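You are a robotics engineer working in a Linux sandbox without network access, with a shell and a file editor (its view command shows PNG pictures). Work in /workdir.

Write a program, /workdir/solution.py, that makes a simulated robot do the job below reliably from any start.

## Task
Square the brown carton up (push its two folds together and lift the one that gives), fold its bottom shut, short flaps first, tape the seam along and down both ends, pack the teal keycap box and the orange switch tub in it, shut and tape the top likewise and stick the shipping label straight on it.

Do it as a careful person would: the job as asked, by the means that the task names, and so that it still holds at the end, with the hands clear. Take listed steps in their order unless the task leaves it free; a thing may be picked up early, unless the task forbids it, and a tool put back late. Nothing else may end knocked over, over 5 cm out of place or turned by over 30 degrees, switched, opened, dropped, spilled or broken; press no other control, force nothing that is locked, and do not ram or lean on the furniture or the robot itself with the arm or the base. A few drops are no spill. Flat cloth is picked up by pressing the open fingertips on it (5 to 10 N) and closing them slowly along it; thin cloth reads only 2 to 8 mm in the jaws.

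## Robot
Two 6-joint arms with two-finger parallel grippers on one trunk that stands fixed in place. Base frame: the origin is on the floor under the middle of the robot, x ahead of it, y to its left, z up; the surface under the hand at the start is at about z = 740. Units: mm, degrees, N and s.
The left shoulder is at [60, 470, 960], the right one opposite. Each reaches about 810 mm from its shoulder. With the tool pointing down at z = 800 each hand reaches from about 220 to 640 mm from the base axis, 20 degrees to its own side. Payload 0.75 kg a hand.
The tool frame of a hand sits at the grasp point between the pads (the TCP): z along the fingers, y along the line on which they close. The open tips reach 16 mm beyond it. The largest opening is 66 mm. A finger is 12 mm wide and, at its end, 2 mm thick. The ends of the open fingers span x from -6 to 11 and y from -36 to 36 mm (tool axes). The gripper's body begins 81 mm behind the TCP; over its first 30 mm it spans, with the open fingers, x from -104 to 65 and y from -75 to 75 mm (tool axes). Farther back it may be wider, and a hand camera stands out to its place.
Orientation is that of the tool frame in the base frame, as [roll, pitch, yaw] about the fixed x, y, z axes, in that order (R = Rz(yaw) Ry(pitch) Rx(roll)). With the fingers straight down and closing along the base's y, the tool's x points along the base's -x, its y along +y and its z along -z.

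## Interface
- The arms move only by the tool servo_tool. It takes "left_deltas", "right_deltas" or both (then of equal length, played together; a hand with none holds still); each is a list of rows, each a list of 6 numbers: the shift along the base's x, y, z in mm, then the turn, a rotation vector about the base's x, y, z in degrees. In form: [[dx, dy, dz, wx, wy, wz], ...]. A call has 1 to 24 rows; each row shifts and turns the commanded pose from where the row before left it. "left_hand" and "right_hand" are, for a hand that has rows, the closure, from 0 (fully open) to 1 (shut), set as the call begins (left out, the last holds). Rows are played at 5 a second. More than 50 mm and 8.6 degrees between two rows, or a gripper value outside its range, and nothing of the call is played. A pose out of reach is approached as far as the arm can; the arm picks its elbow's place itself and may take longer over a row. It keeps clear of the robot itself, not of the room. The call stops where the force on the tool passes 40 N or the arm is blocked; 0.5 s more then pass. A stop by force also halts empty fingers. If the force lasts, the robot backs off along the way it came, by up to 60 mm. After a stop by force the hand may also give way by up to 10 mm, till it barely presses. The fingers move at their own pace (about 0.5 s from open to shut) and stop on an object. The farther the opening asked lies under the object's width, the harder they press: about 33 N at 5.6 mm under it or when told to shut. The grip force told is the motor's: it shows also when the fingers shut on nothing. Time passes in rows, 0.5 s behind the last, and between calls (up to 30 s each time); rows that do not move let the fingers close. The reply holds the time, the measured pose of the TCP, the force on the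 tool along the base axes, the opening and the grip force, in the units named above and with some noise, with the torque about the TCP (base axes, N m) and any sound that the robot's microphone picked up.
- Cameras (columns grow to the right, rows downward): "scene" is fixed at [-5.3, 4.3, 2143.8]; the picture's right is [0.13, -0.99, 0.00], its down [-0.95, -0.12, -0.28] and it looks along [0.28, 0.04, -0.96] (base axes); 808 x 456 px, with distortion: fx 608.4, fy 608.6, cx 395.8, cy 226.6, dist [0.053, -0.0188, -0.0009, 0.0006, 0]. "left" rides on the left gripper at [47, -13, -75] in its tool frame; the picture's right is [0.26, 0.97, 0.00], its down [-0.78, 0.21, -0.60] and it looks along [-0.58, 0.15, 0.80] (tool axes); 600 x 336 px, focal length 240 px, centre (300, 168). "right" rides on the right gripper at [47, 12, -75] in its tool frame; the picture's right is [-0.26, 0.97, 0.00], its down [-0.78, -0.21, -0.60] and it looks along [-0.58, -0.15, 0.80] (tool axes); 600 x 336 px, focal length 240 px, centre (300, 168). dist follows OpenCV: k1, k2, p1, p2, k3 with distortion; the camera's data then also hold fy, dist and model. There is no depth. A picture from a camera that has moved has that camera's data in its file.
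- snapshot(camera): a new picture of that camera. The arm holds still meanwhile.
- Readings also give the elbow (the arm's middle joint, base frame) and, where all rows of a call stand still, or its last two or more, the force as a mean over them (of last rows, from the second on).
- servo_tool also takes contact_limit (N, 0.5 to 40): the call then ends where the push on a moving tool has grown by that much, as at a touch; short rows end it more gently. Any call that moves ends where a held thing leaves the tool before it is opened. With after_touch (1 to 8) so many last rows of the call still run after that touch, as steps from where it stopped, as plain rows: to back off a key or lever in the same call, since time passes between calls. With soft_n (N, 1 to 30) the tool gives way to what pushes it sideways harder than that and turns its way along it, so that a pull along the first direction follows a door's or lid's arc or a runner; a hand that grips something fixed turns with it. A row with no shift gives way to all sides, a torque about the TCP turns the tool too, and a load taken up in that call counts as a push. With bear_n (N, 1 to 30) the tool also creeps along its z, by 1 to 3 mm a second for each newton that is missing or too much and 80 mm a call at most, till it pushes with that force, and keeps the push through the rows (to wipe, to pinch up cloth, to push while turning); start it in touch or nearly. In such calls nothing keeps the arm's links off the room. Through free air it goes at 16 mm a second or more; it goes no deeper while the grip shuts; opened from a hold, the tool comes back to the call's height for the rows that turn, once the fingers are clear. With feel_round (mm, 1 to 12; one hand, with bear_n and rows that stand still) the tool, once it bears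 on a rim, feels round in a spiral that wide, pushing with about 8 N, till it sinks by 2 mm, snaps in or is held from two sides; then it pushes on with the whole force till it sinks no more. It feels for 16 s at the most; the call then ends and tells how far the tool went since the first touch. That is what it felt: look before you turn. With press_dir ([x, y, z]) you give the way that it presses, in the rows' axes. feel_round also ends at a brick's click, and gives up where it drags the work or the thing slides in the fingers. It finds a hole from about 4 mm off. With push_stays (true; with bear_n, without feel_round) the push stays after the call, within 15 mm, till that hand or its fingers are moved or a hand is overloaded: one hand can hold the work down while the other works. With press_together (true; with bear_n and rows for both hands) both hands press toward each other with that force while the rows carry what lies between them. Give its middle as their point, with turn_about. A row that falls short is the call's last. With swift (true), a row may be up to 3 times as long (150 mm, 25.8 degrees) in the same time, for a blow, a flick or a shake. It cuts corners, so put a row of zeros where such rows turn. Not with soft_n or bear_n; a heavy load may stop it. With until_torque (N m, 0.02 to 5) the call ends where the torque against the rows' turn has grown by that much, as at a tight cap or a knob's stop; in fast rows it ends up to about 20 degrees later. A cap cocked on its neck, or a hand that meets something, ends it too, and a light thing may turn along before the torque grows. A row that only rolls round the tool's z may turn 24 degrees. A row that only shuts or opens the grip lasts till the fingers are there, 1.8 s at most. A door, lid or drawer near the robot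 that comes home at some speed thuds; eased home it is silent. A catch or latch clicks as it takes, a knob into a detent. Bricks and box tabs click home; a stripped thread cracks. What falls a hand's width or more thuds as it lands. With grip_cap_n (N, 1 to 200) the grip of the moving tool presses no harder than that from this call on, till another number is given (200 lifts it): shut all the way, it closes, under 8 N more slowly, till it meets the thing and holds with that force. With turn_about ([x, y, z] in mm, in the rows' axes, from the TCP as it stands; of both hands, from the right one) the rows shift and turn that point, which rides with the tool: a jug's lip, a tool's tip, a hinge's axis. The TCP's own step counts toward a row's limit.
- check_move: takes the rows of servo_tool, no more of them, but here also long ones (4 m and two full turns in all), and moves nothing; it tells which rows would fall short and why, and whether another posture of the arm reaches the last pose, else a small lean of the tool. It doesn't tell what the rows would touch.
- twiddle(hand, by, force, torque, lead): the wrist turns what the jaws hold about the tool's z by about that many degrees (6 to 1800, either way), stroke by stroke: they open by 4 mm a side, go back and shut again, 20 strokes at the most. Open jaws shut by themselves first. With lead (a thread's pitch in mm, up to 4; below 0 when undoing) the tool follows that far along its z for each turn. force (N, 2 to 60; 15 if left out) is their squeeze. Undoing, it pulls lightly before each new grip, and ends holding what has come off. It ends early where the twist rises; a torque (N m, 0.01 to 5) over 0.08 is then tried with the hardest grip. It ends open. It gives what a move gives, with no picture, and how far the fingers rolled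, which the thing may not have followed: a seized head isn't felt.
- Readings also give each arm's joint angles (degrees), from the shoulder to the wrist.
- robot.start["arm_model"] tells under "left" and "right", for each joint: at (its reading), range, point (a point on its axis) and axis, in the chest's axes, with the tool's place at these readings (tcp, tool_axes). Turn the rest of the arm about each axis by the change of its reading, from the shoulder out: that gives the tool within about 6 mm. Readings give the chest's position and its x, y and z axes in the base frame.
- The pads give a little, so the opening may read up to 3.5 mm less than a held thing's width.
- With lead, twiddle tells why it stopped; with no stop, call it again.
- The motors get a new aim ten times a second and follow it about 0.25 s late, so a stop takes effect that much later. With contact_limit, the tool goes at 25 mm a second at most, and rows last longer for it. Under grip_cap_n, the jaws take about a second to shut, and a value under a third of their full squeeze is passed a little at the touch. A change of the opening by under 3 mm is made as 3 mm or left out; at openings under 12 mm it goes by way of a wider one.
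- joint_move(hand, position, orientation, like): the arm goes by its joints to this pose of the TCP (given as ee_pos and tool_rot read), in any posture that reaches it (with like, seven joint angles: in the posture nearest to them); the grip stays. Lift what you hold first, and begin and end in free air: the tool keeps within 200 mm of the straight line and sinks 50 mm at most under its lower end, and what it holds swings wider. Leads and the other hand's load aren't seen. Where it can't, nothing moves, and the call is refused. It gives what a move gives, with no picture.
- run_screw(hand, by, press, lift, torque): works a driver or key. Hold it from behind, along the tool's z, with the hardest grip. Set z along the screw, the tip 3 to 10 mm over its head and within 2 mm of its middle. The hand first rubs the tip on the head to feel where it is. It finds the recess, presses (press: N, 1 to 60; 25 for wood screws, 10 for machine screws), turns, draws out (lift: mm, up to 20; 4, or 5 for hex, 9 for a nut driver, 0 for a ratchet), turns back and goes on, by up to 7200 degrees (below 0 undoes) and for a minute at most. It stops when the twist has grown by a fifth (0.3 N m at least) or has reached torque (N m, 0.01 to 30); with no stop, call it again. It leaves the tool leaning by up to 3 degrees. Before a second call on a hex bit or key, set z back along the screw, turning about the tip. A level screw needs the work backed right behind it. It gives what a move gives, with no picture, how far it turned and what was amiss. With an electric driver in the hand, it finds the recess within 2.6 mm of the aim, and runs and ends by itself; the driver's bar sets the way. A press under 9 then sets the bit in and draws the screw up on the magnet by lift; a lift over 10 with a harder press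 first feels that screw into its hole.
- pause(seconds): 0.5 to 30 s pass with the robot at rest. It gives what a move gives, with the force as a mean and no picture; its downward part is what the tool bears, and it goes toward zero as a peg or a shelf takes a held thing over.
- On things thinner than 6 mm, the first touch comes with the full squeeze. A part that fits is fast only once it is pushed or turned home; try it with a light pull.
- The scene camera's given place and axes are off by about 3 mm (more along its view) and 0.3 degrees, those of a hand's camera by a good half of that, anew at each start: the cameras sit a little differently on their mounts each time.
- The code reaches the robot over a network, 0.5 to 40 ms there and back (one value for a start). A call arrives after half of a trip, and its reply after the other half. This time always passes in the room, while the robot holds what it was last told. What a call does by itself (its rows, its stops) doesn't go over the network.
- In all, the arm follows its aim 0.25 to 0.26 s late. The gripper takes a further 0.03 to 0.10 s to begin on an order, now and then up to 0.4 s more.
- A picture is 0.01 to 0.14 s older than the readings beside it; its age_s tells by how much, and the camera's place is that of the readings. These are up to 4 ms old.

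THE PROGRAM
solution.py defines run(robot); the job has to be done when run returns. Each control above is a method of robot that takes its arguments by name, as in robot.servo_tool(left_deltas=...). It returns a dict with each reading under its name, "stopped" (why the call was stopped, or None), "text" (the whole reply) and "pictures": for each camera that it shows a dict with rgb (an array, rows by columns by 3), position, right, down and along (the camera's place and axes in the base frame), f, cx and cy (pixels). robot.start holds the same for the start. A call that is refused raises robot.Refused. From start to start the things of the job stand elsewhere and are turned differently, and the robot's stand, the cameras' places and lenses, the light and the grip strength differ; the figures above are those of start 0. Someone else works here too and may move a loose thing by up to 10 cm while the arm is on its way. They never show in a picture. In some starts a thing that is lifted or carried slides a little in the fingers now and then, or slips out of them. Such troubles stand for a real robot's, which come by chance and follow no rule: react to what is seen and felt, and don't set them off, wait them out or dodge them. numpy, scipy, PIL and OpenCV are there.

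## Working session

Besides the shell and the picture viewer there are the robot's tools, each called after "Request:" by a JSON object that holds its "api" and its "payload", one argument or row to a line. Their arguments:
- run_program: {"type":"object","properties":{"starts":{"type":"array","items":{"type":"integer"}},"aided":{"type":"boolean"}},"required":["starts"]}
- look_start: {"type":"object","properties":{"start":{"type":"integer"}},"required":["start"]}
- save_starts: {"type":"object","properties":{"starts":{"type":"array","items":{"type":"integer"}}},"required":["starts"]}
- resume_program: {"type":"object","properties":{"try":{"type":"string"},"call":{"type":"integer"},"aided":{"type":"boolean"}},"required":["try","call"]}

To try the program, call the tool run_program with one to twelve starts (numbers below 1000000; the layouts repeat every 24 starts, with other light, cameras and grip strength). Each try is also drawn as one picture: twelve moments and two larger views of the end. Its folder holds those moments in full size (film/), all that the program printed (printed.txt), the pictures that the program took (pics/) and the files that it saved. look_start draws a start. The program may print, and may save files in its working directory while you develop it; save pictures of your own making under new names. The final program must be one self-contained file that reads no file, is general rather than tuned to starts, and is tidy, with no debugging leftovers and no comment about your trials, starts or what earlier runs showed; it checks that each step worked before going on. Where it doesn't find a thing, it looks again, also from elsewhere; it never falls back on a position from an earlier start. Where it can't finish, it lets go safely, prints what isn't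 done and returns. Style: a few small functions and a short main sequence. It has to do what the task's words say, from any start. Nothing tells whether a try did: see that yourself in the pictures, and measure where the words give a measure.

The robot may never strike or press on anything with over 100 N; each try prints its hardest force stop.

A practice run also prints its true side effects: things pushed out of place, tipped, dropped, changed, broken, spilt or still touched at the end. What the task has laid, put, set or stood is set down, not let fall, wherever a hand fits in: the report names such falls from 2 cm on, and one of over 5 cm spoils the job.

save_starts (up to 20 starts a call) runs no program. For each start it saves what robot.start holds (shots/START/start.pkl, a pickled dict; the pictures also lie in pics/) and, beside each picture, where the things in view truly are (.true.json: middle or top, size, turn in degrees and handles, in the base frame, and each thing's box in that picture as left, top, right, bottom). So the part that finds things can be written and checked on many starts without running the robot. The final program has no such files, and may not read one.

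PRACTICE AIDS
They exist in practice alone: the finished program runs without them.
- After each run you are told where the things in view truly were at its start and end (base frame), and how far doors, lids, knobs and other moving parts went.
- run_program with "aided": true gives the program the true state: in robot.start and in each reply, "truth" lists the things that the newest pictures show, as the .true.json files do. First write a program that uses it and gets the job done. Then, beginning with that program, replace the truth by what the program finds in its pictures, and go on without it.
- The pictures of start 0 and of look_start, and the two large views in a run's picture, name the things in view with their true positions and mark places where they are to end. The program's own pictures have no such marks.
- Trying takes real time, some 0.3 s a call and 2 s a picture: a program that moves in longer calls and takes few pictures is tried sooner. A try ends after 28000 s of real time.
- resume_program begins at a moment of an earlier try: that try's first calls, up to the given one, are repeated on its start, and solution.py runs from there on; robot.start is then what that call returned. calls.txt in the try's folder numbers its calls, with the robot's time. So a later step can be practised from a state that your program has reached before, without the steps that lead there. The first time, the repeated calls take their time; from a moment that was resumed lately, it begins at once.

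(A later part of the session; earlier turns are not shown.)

Request:
{"api": "run_program", "payload": {
  "starts": [0,1,2,3,4,5],
  "aided": true
}}

```text
start 0: the program ran to its end; ended at 1411 s after 905 calls; force stops 0; side effects: none; picture: runs/095_start0/film.png
truly, at the start (base frame, mm): teal keycap box middle [318.0, -242.0, 756.0], turned 125.0 degrees; brown carton inside top [330.0, 211.0, 818.0], turned -69.0 degrees; orange switch tub middle [425.0, -81.0, 771.0], turned -147.0 degrees; shipping label middle [541.0, -128.0, 815.0], turned -92.0 degrees; brown carton left wall middle [357.0, 254.0, 748.0], turned to 2.0 degrees (shut 90.0, open 0.0); brown carton back bottom flap middle [342.0, 56.0, 751.0], turned to 0.0 degrees (shut 90.0, open 0.0); brown carton left bottom flap middle [282.0, 225.0, 748.0], turned to 0.0 degrees (shut 90.0, open 0.0); brown carton left top flap middle [431.0, 282.0, 748.0], turned to 0.0 degrees (shut 90.0, open 0.0); brown carton front bottom flap middle [289.0, 196.0, 742.0], turned to 0.0 degrees (shut 90.0, open 0.0); brown carton front top flap middle [446.0, 255.0, 742.0], turned to 0.0 degrees (shut 90.0, open 0.0); brown carton back wall middle [420.0, 85.0, 751.0], turned to 178.0 degrees (shut 90.0, open 0.0); brown carton back top flap middle [499.0, 115.0, 751.0], turned to 0.0 degrees (shut 90.0, open 0.0); label feeder middle [574.0, -129.0, 777.0], turned -92.0 degrees; blue tape gun middle [443.0, 502.0, 769.0], turned 17.0 degrees; carton leaflet middle [741.0, 226.0, 873.0], turned -94.0 degrees
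truly, at the end (base frame, mm): brown carton middle [321.0, 92.0, 787.0], turned 39.0 degrees; teal keycap box middle [386.0, 15.0, 763.0], turned -140.0 degrees; orange switch tub middle [357.0, 57.0, 774.0], turned -65.0 degrees; shipping label middle [541.0, -128.0, 815.0], turned -92.0 degrees; brown carton back top flap middle [403.0, -4.0, 859.0], turned to 46.5 degrees (shut 90.0, open 0.0); brown carton front top flap middle [340.0, 69.0, 857.0], turned to 52.0 degrees (shut 90.0, open 0.0); brown carton left top flap middle [317.0, -10.0, 831.0], turned to 87.9 degrees (shut 90.0, open 0.0); brown carton right top flap middle [424.0, 76.0, 831.0], turned to 87.6 degrees (shut 90.0, open 0.0); brown carton left wall middle [288.0, -35.0, 787.0], turned to 88.9 degrees (shut 90.0, open 0.0); brown carton back wall middle [420.0, -25.0, 787.0], turned to 91.1 degrees (shut 90.0, open 0.0); brown carton right wall middle [453.0, 101.0, 787.0], turned to 88.9 degrees (shut 90.0, open 0.0); label feeder middle [574.0, -129.0, 777.0], turned -92.0 degrees; brown carton right bottom flap middle [424.0, 76.0, 745.0], turned to 89.7 degrees (shut 90.0, open 0.0)
truly, parts that move: brown carton left wall turns from 90 (shut) to 0 (open) degrees: 2 at the start, 2 to 92 on the way, 88.9 at the end; brown carton back bottom flap turns from 90 (shut) to 0 (open) degrees: 0 at the start, -0.8 to 90.3 on the way, 90 at the end; brown carton left bottom flap turns from 90 (shut) to 0 (open) degrees: 0 at the start, 0 to 110.7 on the way, 89.7 at the end; brown carton left top flap turns from 90 (shut) to 0 (open) degrees: 0 at the start, 0 to 103.8 on the way, 87.9 at the end; brown carton front bottom flap turns from 90 (shut) to 0 (open) degrees: 0 at the start, -5.1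 to 90.3 on the way, 89.9 at the end; brown carton front top flap turns from 90 (shut) to 0 (open) degrees: 0 at the start, -78.8 to 90.1 on the way, 52 at the end; brown carton back wall turns from 90 (shut) to 0 (open) degrees: 178 at the start, 88 to 178 on the way, 91.1 at the end; brown carton back top flap turns from 90 (shut) to 0 (open) degrees: 0 at the start, -79.8 to 90.1 on the way, 46.5 at the end
the carton does not go where it is needed: trying again
the carton does not go where it is needed: trying again
the carton does not go where it is needed: trying again

start 1: the program ran to its end; ended at 1222 s after 745 calls; force stops 0; side effects: none; picture: runs/095_start1/film.png
truly, at the start (base frame, mm): teal keycap box middle [372.0, -166.0, 756.0], turned 71.0 degrees; brown carton inside top [343.0, 175.0, 818.0], turned -52.0 degrees; orange switch tub middle [308.0, -17.0, 771.0], turned 157.0 degrees; shipping label middle [561.0, -129.0, 815.0], turned -72.0 degrees; brown carton back bottom flap middle [400.0, 30.0, 751.0], turned to 0.0 degrees (shut 90.0, open 0.0); brown carton left bottom flap middle [293.0, 174.0, 748.0], turned to 0.0 degrees (shut 90.0, open 0.0); brown carton front bottom flap middle [308.0, 148.0, 742.0], turned to 0.0 degrees (shut 90.0, open 0.0); brown carton left wall middle [356.0, 223.0, 748.0], turned to 2.0 degrees (shut 90.0, open 0.0); brown carton back wall middle [466.0, 82.0, 751.0], turned to 178.0 degrees (shut 90.0, open 0.0); brown carton left top flap middle [419.0, 273.0, 748.0], turned to 0.0 degrees (shut 90.0, open 0.0); label feeder middle [592.0, -118.0, 777.0], turned -72.0 degrees; brown carton front top flap middle [440.0, 251.0, 742.0], turned to 0.0 degrees (shut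 90.0, open 0.0); brown carton back top flap middle [533.0, 133.0, 751.0], turned to -0.1 degrees (shut 90.0, open 0.0)
truly, at the end (base frame, mm): brown carton middle [298.0, 93.0, 787.0], turned 51.0 degrees; shipping label middle [364.0, 43.0, 835.0], turned -45.0 degrees; sticker roll middle [316.0, -500.0, 752.0], turned 90.0 degrees; blue tape gun middle [437.0, 504.0, 769.0], turned -8.0 degrees; teal t-shirt middle [500.0, -755.0, 742.0], its own corners (two of the hem, then the upper outer ends) [[231.0, -586.0, 742.0], [250.0, -950.0, 743.0], [641.0, -1022.0, 743.0], [612.0, -474.0, 743.0]], the middle of its top edge [724.0, -743.0, 742.0], 100% lying open; brown carton right top flap middle [403.0, 98.0, 829.0], turned to 89.9 degrees (shut 90.0, open 0.0); brown carton right wall middle [426.0, 128.0, 787.0], turned to 88.8 degrees (shut 90.0, open 0.0); brown carton front top flap middle [328.0, 69.0, 833.0], turned to 90.2 degrees (shut 90.0, open 0.0)
truly, parts that move: brown carton back bottom flap turns from 90 (shut) to 0 (open) degrees: 0 at the start, -0.8 to 90.3 on the way, 90 at the end; brown carton left bottom flap turns from 90 (shut) to 0 (open) degrees: 0 at the start, 0 to 109.1 on the way, 89.7 at the end; brown carton front bottom flap turns from 90 (shut) to 0 (open) degrees: 0 at the start, -5.3 to 90.3 on the way, 90 at the end; brown carton left wall turns from 90 (shut) to 0 (open) degrees: 2 at the start, 2 to 92.3 on the way, 88.8 at the end; brown carton back wall turns from 90 (shut) to 0 (open) degrees: 178 at the start, 87.7 to 178 on the way, 91.2 at the end; brown carton left top flap turns from 90 (shut) to 0 (open) degrees: 0 at the start, -0.1 to 105.8 on the way, 89.9 at the end; brown carton front top flap turns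 from 90 (shut) to 0 (open) degrees: 0 at the start, -80.1 to 90.3 on the way, 90.2 at the end; brown carton back top flap turns from 90 (shut) to 0 (open) degrees: -0.1 at the start, -77.3 to 90.3 on the way, 90.2 at the end

start 2: the program ran to its end; ended at 1549 s after 946 calls; force stops 0; side effects: parcel gun is still touched; picture: runs/095_start2/film.png
truly, at the start (base frame, mm): teal keycap box middle [480.0, 35.0, 756.0], turned -98.0 degrees; brown carton inside top [590.0, 319.0, 818.0], turned -174.0 degrees; orange switch tub middle [355.0, 76.0, 771.0], turned 87.0 degrees; shipping label middle [604.0, -105.0, 815.0], turned -90.0 degrees; brown carton back bottom flap middle [436.0, 347.0, 751.0], turned to 0.0 degrees (shut 90.0, open 0.0); blue tape gun middle [480.0, 489.0, 769.0], turned 10.0 degrees; brown carton back top flap middle [454.0, 180.0, 751.0], turned to 0.0 degrees (shut 90.0, open 0.0); brown carton back wall middle [445.0, 264.0, 751.0], turned to 178.0 degrees (shut 90.0, open 0.0); label feeder middle [637.0, -105.0, 777.0], turned -90.0 degrees; brown carton front bottom flap middle [585.0, 363.0, 742.0], turned to 0.0 degrees (shut 90.0, open 0.0); brown carton left bottom flap middle [615.0, 363.0, 748.0], turned to 0.0 degrees (shut 90.0, open 0.0); brown carton left wall middle [624.0, 283.0, 748.0], turned to 2.0 degrees (shut 90.0, open 0.0); brown carton front top flap middle [603.0, 197.0, 742.0], turned to 0.0 degrees (shut 90.0, open 0.0); brown carton left top flap middle [633.0, 204.0, 748.0], turned to 0.0 degrees (shut 90.0, open 0.0)
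truly, at the end (base frame, mm): brown carton middle [341.0, 92.0, 787.0], turned 44.0 degrees; shipping label middle [604.0, -105.0, 815.0], turned -90.0 degrees; blue tape gun middle [551.0, 192.0, 1011.0], turned -141.0 degrees; brown carton left top flap middle [345.0, -10.0, 829.0], turned to 90.0 degrees (shut 90.0, open 0.0); brown carton back top flap middle [423.0, 11.0, 833.0], turned to 90.3 degrees (shut 90.0, open 0.0); brown carton front top flap middle [367.0, 65.0, 833.0], turned to 90.2 degrees (shut 90.0, open 0.0); brown carton back wall middle [449.0, -17.0, 787.0], turned to 91.1 degrees (shut 90.0, open 0.0); brown carton left wall middle [318.0, -36.0, 787.0], turned to 88.9 degrees (shut 90.0, open 0.0); brown carton back bottom flap middle [423.0, 11.0, 742.0], turned to 90.0 degrees (shut 90.0, open 0.0); label feeder middle [637.0, -105.0, 777.0], turned -90.0 degrees; carton leaflet middle [875.0, 195.0, 873.0], turned -90.0 degrees
truly, parts that move: brown carton back bottom flap turns from 90 (shut) to 0 (open) degrees: 0 at the start, -0.6 to 90.3 on the way, 90 at the end; brown carton back top flap turns from 90 (shut) to 0 (open) degrees: 0 at the start, -77.8 to 90.3 on the way, 90.3 at the end; brown carton back wall turns from 90 (shut) to 0 (open) degrees: 178 at the start, 88.2 to 178 on the way, 91.1 at the end; brown carton front bottom flap turns from 90 (shut) to 0 (open) degrees: 0 at the start, -4 to 90.3 on the way, 90 at the end; brown carton left bottom flap turns from 90 (shut) to 0 (open) degrees: 0 at the start, 0 to 110.9 on the way, 89.7 at the end; brown carton left wall turns from 90 (shut) to 0 (open) degrees: 2 at the start, 2 to 91.8 on the way, 88.9 at the end; brown carton front top flap turns from 90 (shut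) to 0 (open) degrees: 0 at the start, -80.3 to 90.3 on the way, 90.2 at the end; brown carton left top flap turns from 90 (shut) to 0 (open) degrees: 0 at the start, 0 to 104.8 on the way, 90 at the end
the tape gun runs off the seam: trying again
the tape gun runs off the seam: trying again
the tape gun runs off the seam: trying again

start 3: the program ran to its end; ended at 927 s after 562 calls; force stops 0; side effects: parcel gun is still touched; picture: runs/095_start3/film.png
truly, at the start (base frame, mm): teal keycap box middle [319.0, -69.0, 756.0], turned -81.0 degrees; brown carton inside top [390.0, 281.0, 818.0], turned -114.0 degrees; orange switch tub middle [424.0, -154.0, 771.0], turned -77.0 degrees; shipping label middle [599.0, 20.0, 815.0], turned -110.0 degrees; brown carton left bottom flap middle [366.0, 325.0, 748.0], turned to 0.0 degrees (shut 90.0, open 0.0); brown carton left wall middle [439.0, 292.0, 748.0], turned to 2.0 degrees (shut 90.0, open 0.0); brown carton front bottom flap middle [350.0, 299.0, 742.0], turned to 0.0 degrees (shut 90.0, open 0.0); brown carton left top flap middle [512.0, 260.0, 748.0], turned to 0.0 degrees (shut 90.0, open 0.0); blue tape gun middle [448.0, 527.0, 769.0], turned 15.0 degrees; brown carton front top flap middle [503.0, 231.0, 742.0], turned to 0.0 degrees (shut 90.0, open 0.0); brown carton right wall middle [353.0, 100.0, 744.0], turned to 2.0 degrees (shut 90.0, open 0.0); brown carton back bottom flap middle [289.0, 162.0, 751.0], turned to 0.0 degrees (shut 90.0, open 0.0); brown carton back wall middle [366.0, 128.0, 751.0], turned to 178.0 degrees (shut 90.0, open 0.0); brown carton back top flap middle [442.0, 94.0, 751.0], turned to 0.0 degrees (shut 90.0, open 0.0); label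 feeder middle [630.0, 9.0, 777.0], turned -110.0 degrees
truly, at the end (base frame, mm): brown carton middle [340.0, 75.0, 861.0], turned -138.0 degrees; teal keycap box middle [372.0, -338.0, 756.0], turned -90.0 degrees; brown carton inside top [391.0, 18.0, 901.0], turned -138.0 degrees; orange switch tub middle [508.0, -336.0, 771.0], turned -94.0 degrees; shipping label middle [599.0, 20.0, 815.0], turned -110.0 degrees; brown carton back bottom flap middle [414.0, -14.0, 907.0], turned to 90.0 degrees (shut 90.0, open 0.0); blue tape gun middle [275.0, -87.0, 1117.0], turned 32.0 degrees; brown carton left bottom flap middle [440.0, 63.0, 903.0], turned to 89.7 degrees (shut 90.0, open 0.0); brown carton front bottom flap middle [366.0, 46.0, 907.0], turned to 89.9 degrees (shut 90.0, open 0.0); brown carton right bottom flap middle [339.0, -30.0, 903.0], turned to 89.7 degrees (shut 90.0, open 0.0); brown carton back wall middle [440.0, -42.0, 861.0], turned to 91.6 degrees (shut 90.0, open 0.0); brown carton left wall middle [469.0, 88.0, 861.0], turned to 88.4 degrees (shut 90.0, open 0.0); brown carton right wall middle [310.0, -55.0, 861.0], turned to 88.4 degrees (shut 90.0, open 0.0); brown carton left top flap middle [469.0, 88.0, 782.0], turned to 0.0 degrees (shut 90.0, open 0.0); brown carton front top flap middle [340.0, 75.0, 778.0], turned to -0.1 degrees (shut 90.0, open 0.0); label feeder middle [630.0, 9.0, 777.0], turned -110.0 degrees
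truly, parts that move: brown carton left bottom flap turns from 90 (shut) to 0 (open) degrees: 0 at the start, 0 to 107.6 on the way, 89.7 at the end; brown carton left wall turns from 90 (shut) to 0 (open) degrees: 2 at the start, 2 to 92.4 on the way, 88.4 at the end; brown carton front bottom flap turns from 90 (shut) to 0 (open) degrees: 0 at the start, -6.8 to 90.3 on the way, 89.9 at the end; brown carton left top flap turns from 90 (shut) to 0 (open) degrees: 0 at the start, 0 to 0 on the way, 0 at the end; brown carton front top flap turns from 90 (shut) to 0 (open) degrees: 0 at the start, -2 to 9.7 on the way, -0.1 at the end; brown carton right wall turns from 90 (shut) to 0 (open) degrees: 2 at the start, 2 to 92.4 on the way, 88.4 at the end; brown carton back bottom flap turns from 90 (shut) to 0 (open) degrees: 0 at the start, -0.5 to 90.3 on the way, 90 at the end; brown carton back wall turns from 90 (shut) to 0 (open) degrees: 178 at the start, 87.5 to 178 on the way, 91.6 at the end
the tape gun does not get onto the carton: trying again
the tape gun does not get onto the carton: trying again
the tape gun runs off the seam: trying again

start 4: the program ran to its end; ended at 1350 s after 894 calls; force stops 0; side effects: none; picture: runs/095_start4/film.png
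truly, at the start (base frame, mm): teal keycap box middle [411.0, -232.0, 756.0], turned -144.0 degrees; brown carton inside top [414.0, 258.0, 818.0], turned -54.0 degrees; orange switch tub middle [457.0, -50.0, 771.0], turned 177.0 degrees; shipping label middle [634.0, -122.0, 815.0], turned -101.0 degrees; brown carton left bottom flap middle [363.0, 259.0, 748.0], turned to 0.0 degrees (shut 90.0, open 0.0); brown carton left wall middle [428.0, 306.0, 748.0], turned to 2.0 degrees (shut 90.0, open 0.0); brown carton front bottom flap middle [378.0, 232.0, 742.0], turned to 0.0 degrees (shut 90.0, open 0.0); brown carton left top flap middle [493.0, 353.0, 748.0], turned to 0.0 degrees (shut 90.0, open 0.0); brown carton front top flap middle [513.0, 331.0, 742.0], turned to 0.0 degrees (shut 90.0, open 0.0); brown carton back bottom flap middle [466.0, 111.0, 751.0], turned to 0.0 degrees (shut 90.0, open 0.0); brown carton back wall middle [534.0, 160.0, 751.0], turned to 178.0 degrees (shut 90.0, open 0.0); brown carton back top flap middle [602.0, 209.0, 751.0], turned to 0.0 degrees (shut 90.0, open 0.0); blue tape gun middle [504.0, 537.0, 769.0], turned 11.0 degrees
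truly, at the end (base frame, mm): brown carton middle [352.0, 96.0, 787.0], turned 36.0 degrees; teal keycap box middle [393.0, 12.0, 763.0], turned 37.0 degrees; orange switch tub middle [372.0, 75.0, 774.0], turned 178.0 degrees; shipping label middle [634.0, -122.0, 815.0], turned -101.0 degrees; brown carton front top flap middle [369.0, 72.0, 857.0], turned to 51.7 degrees (shut 90.0, open 0.0); brown carton back top flap middle [429.0, -7.0, 862.0], turned to 41.3 degrees (shut 90.0, open 0.0); brown carton right top flap middle [454.0, 74.0, 831.0], turned to 87.2 degrees (shut 90.0, open 0.0); brown carton left top flap middle [342.0, -5.0, 831.0], turned to 87.8 degrees (shut 90.0, open 0.0); brown carton back wall middle [444.0, -27.0, 787.0], turned to 91.1 degrees (shut 90.0, open 0.0); brown carton left wall middle [311.0, -28.0, 787.0], turned to 88.9 degrees (shut 90.0, open 0.0); brown carton right wall middle [484.0, 97.0, 787.0], turned to 88.9 degrees (shut 90.0, open 0.0); brown carton right bottom flap middle [454.0, 74.0, 745.0], turned to 89.7 degrees (shut 90.0, open 0.0)
truly, parts that move: brown carton left bottom flap turns from 90 (shut) to 0 (open) degrees: 0 at the start, 0 to 110.2 on the way, 89.7 at the end; brown carton left wall turns from 90 (shut) to 0 (open) degrees: 2 at the start, 2 to 93.3 on the way, 88.9 at the end; brown carton front bottom flap turns from 90 (shut) to 0 (open) degrees: 0 at the start, -3.8 to 90.3 on the way, 89.9 at the end; brown carton left top flap turns from 90 (shut) to 0 (open) degrees: 0 at the start, 0 to 104 on the way, 87.8 at the end; brown carton front top flap turns from 90 (shut) to 0 (open) degrees: 0 at the start, -80.3 to 90 on the way, 51.7 at the end; brown carton back bottom flap turns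 from 90 (shut) to 0 (open) degrees: 0 at the start, -0.7 to 90.3 on the way, 89.9 at the end; brown carton back wall turns from 90 (shut) to 0 (open) degrees: 178 at the start, 86.7 to 178 on the way, 91.1 at the end; brown carton back top flap turns from 90 (shut) to 0 (open) degrees: 0 at the start, -76.3 to 84.4 on the way, 41.3 at the end
a flap is stuck: trying again
a move fell short: stopped in row 7 (right hand): the held thing left the tool: trying again
the carton does not go where it is needed: trying again
the carton does not go where it is needed: trying again
the carton does not go where it is needed: trying again

start 5: the program ran to its end; ended at 1425 s after 880 calls; force stops 0; side effects: parcel label is still touched; picture: runs/095_start5/film.png
truly, at the start (base frame, mm): teal keycap box middle [340.0, -69.0, 756.0], turned 139.0 degrees; brown carton inside top [442.0, 386.0, 818.0], turned -120.0 degrees; orange switch tub middle [363.0, 65.0, 771.0], turned 155.0 degrees; shipping label middle [546.0, 20.0, 815.0], turned -103.0 degrees; brown carton left bottom flap middle [422.0, 433.0, 748.0], turned to 0.0 degrees (shut 90.0, open 0.0); brown carton front bottom flap middle [404.0, 409.0, 742.0], turned to 0.0 degrees (shut 90.0, open 0.0); brown carton right wall middle [385.0, 211.0, 744.0], turned to 2.0 degrees (shut 90.0, open 0.0); brown carton left wall middle [491.0, 392.0, 748.0], turned to 2.0 degrees (shut 90.0, open 0.0); brown carton right top flap middle [454.0, 171.0, 744.0], turned to -0.0 degrees (shut 90.0, open 0.0); brown carton right bottom flap middle [316.0, 252.0, 744.0], turned to -0.0 degrees (shut 90.0, open 0.0); brown carton back bottom flap middle [328.0, 280.0, 751.0], turned to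 0.0 degrees (shut 90.0, open 0.0); blue tape gun middle [438.0, 599.0, 769.0], turned 14.0 degrees; brown carton back wall middle [400.0, 237.0, 751.0], turned to 178.0 degrees (shut 90.0, open 0.0); brown carton back top flap middle [472.0, 195.0, 751.0], turned to 0.0 degrees (shut 90.0, open 0.0); label feeder middle [578.0, 13.0, 777.0], turned -103.0 degrees; brown carton left top flap middle [560.0, 352.0, 748.0], turned to 0.0 degrees (shut 90.0, open 0.0)
truly, at the end (base frame, mm): brown carton middle [284.0, 137.0, 787.0], turned 38.0 degrees; shipping label middle [298.0, -142.0, 1069.0], turned 83.0 degrees; brown carton left top flap middle [277.0, 36.0, 829.0], turned to 90.0 degrees (shut 90.0, open 0.0); brown carton front top flap middle [307.0, 107.0, 833.0], turned to 90.2 degrees (shut 90.0, open 0.0); brown carton right top flap middle [387.0, 119.0, 829.0], turned to 90.0 degrees (shut 90.0, open 0.0); brown carton back top flap middle [357.0, 47.0, 833.0], turned to 90.3 degrees (shut 90.0, open 0.0); brown carton left wall middle [248.0, 12.0, 787.0], turned to 88.8 degrees (shut 90.0, open 0.0); brown carton back wall middle [380.0, 17.0, 787.0], turned to 91.2 degrees (shut 90.0, open 0.0); brown carton right wall middle [417.0, 142.0, 787.0], turned to 88.8 degrees (shut 90.0, open 0.0)
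truly, parts that move: brown carton left bottom flap turns from 90 (shut) to 0 (open) degrees: 0 at the start, 0 to 110.7 on the way, 89.7 at the end; brown carton front bottom flap turns from 90 (shut) to 0 (open) degrees: 0 at the start, -4 to 90.3 on the way, 90 at the end; brown carton right wall turns from 90 (shut) to 0 (open) degrees: 2 at the start, 2 to 92.5 on the way, 88.8 at the end; brown carton left wall turns from 90 (shut) to 0 (open) degrees: 2 at the start, 2 to 92.5 on the way, 88.8 at the end; brown carton right top flap turns from 90 (shut) to 0 (open) degrees: -0 at the start, -0.1 to 103.3 on the way, 90 at the end; brown carton right bottom flap turns from 90 (shut) to 0 (open) degrees: -0 at the start, -0.1 to 108.4 on the way, 89.7 at the end; brown carton back bottom flap turns from 90 (shut) to 0 (open) degrees: 0 at the start, -0.7 to 90.3 on the way, 90 at the end; brown carton back wall turns from 90 (shut) to 0 (open) degrees: 178 at the start, 87.5 to 178 on the way, 91.2 at the end
a move fell short: row 1 (row 1: joint 6 at its end (1 is at the shoulder): trying again
the right hand cannot get to where it is needed: trying again
the right hand cannot get to where it is needed: trying again
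```

```bash
cd /workdir; ls; wc s2/*.py; cat mk.sh; cat lg.sh; cat lc.sh; ls runs | tail -12
```

```text
an.py
ba0.pkl
ba0.py
ba1.py
ba13.pkl
ba3.pkl
boxfit.py
cal
dr.sh
dry.py
e1.py
ed.py
ex
fr.py
fr2.py
fr3.py
g_.py
getlay.py
h_.py
kin.py
lay
lay.py
lc.sh
lg.sh
lib0.py
m0.npy
m13.npy
m3.npy
mk.sh
mont.py
off.py
pics
post.sh
qs.py
runs
s2
s2_072
s2_078
s2_085
s2_094
sh.py
shots
solution.py
src
start0
t1.py
t10.py
t2.py
t3.py
t4.py
t5.py
t6.py
t7.py
t8.py
t9.py
t_blk.py
t_cal.py
t_col.py
t_d.py
t_f.py
t_g.py
t_h.py
t_k.py
t_l.py
t_o.py
t_pack.py
t_s.py
t_turn.py
t_v.py
t_x.py
tp.sh
ts.py
v
   177    689   4950 s2/a_geom.py
   177    967   8555 s2/b_arm.py
   155   1031   7671 s2/c_plan.py
   183   1140   8815 s2/d_cam.py
   328   2365  17745 s2/e_see.py
   687   4091  32908 s2/f_job.py
   444   2783  21565 s2/g_tape.py
    39    123   1265 s2/h_main.py
   138   1421  10993 s2/z_dev.py
  2328  14610 114467 total
#!/bin/bash
# mk.sh [last step | experiment file] : build a development solution.py
cd /workdir; cat s2/[a-z]_*.py > solution.py
case "$1" in [0-9]*) echo "LAST = $1" >> solution.py;; ?*) cat "$1" >> solution.py;; esac; python3 -c "import solution"
#!/bin/bash
# lg.sh RUN [start] : brief logs of a run;  V=1 verbose; FROM=regex skips up to it
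for d in /workdir/runs/0$1_start${2:-*} /workdir/runs/$1_start${2:-*}; do [ -d $d ] || continue; echo "--- ${d##*/}"
if [ -n "$V" ]; then cat $d/log.txt; else grep -v '^ ' $d/log.txt; fi | sed -n "/${FROM:-.}/,\$p" | sed -e 's/\. / /g; s/\.\]/]/g; s/  */ /g; s/\[ /[/g; s/ \]/]/g; s/ w6[56]\.[0-9]//g; s/ w0\.[0-9]//g; s/_scores:[0-9]*//; s/ margins//; s/== STAGE/==/' | cut -c1-${W:-200}; done
#!/bin/bash
# lc.sh RUN START FROM TO : calls of a run
V=1 ./lg.sh $1 $2 | awk -v a=$3 -v b=$4 '{if (match($0,/#[0-9]+/)) n=substr($0,RSTART+1,RLENGTH-1)+0; if (n>=a && n<=b) print}' | grep -v 'PIC\|^ plan \|^ route\|MOVED\| observe:' | sed -E 's/ ([a-z]{1,4})[a-z_]*:([0-9]+)/ \1\2/' | cut -c1-${W:-150}
089_start4
090_start4
091_start0
092_start4
093_start4
094_start4
095_start0
095_start1
095_start2
095_start3
095_start4
095_start5
```

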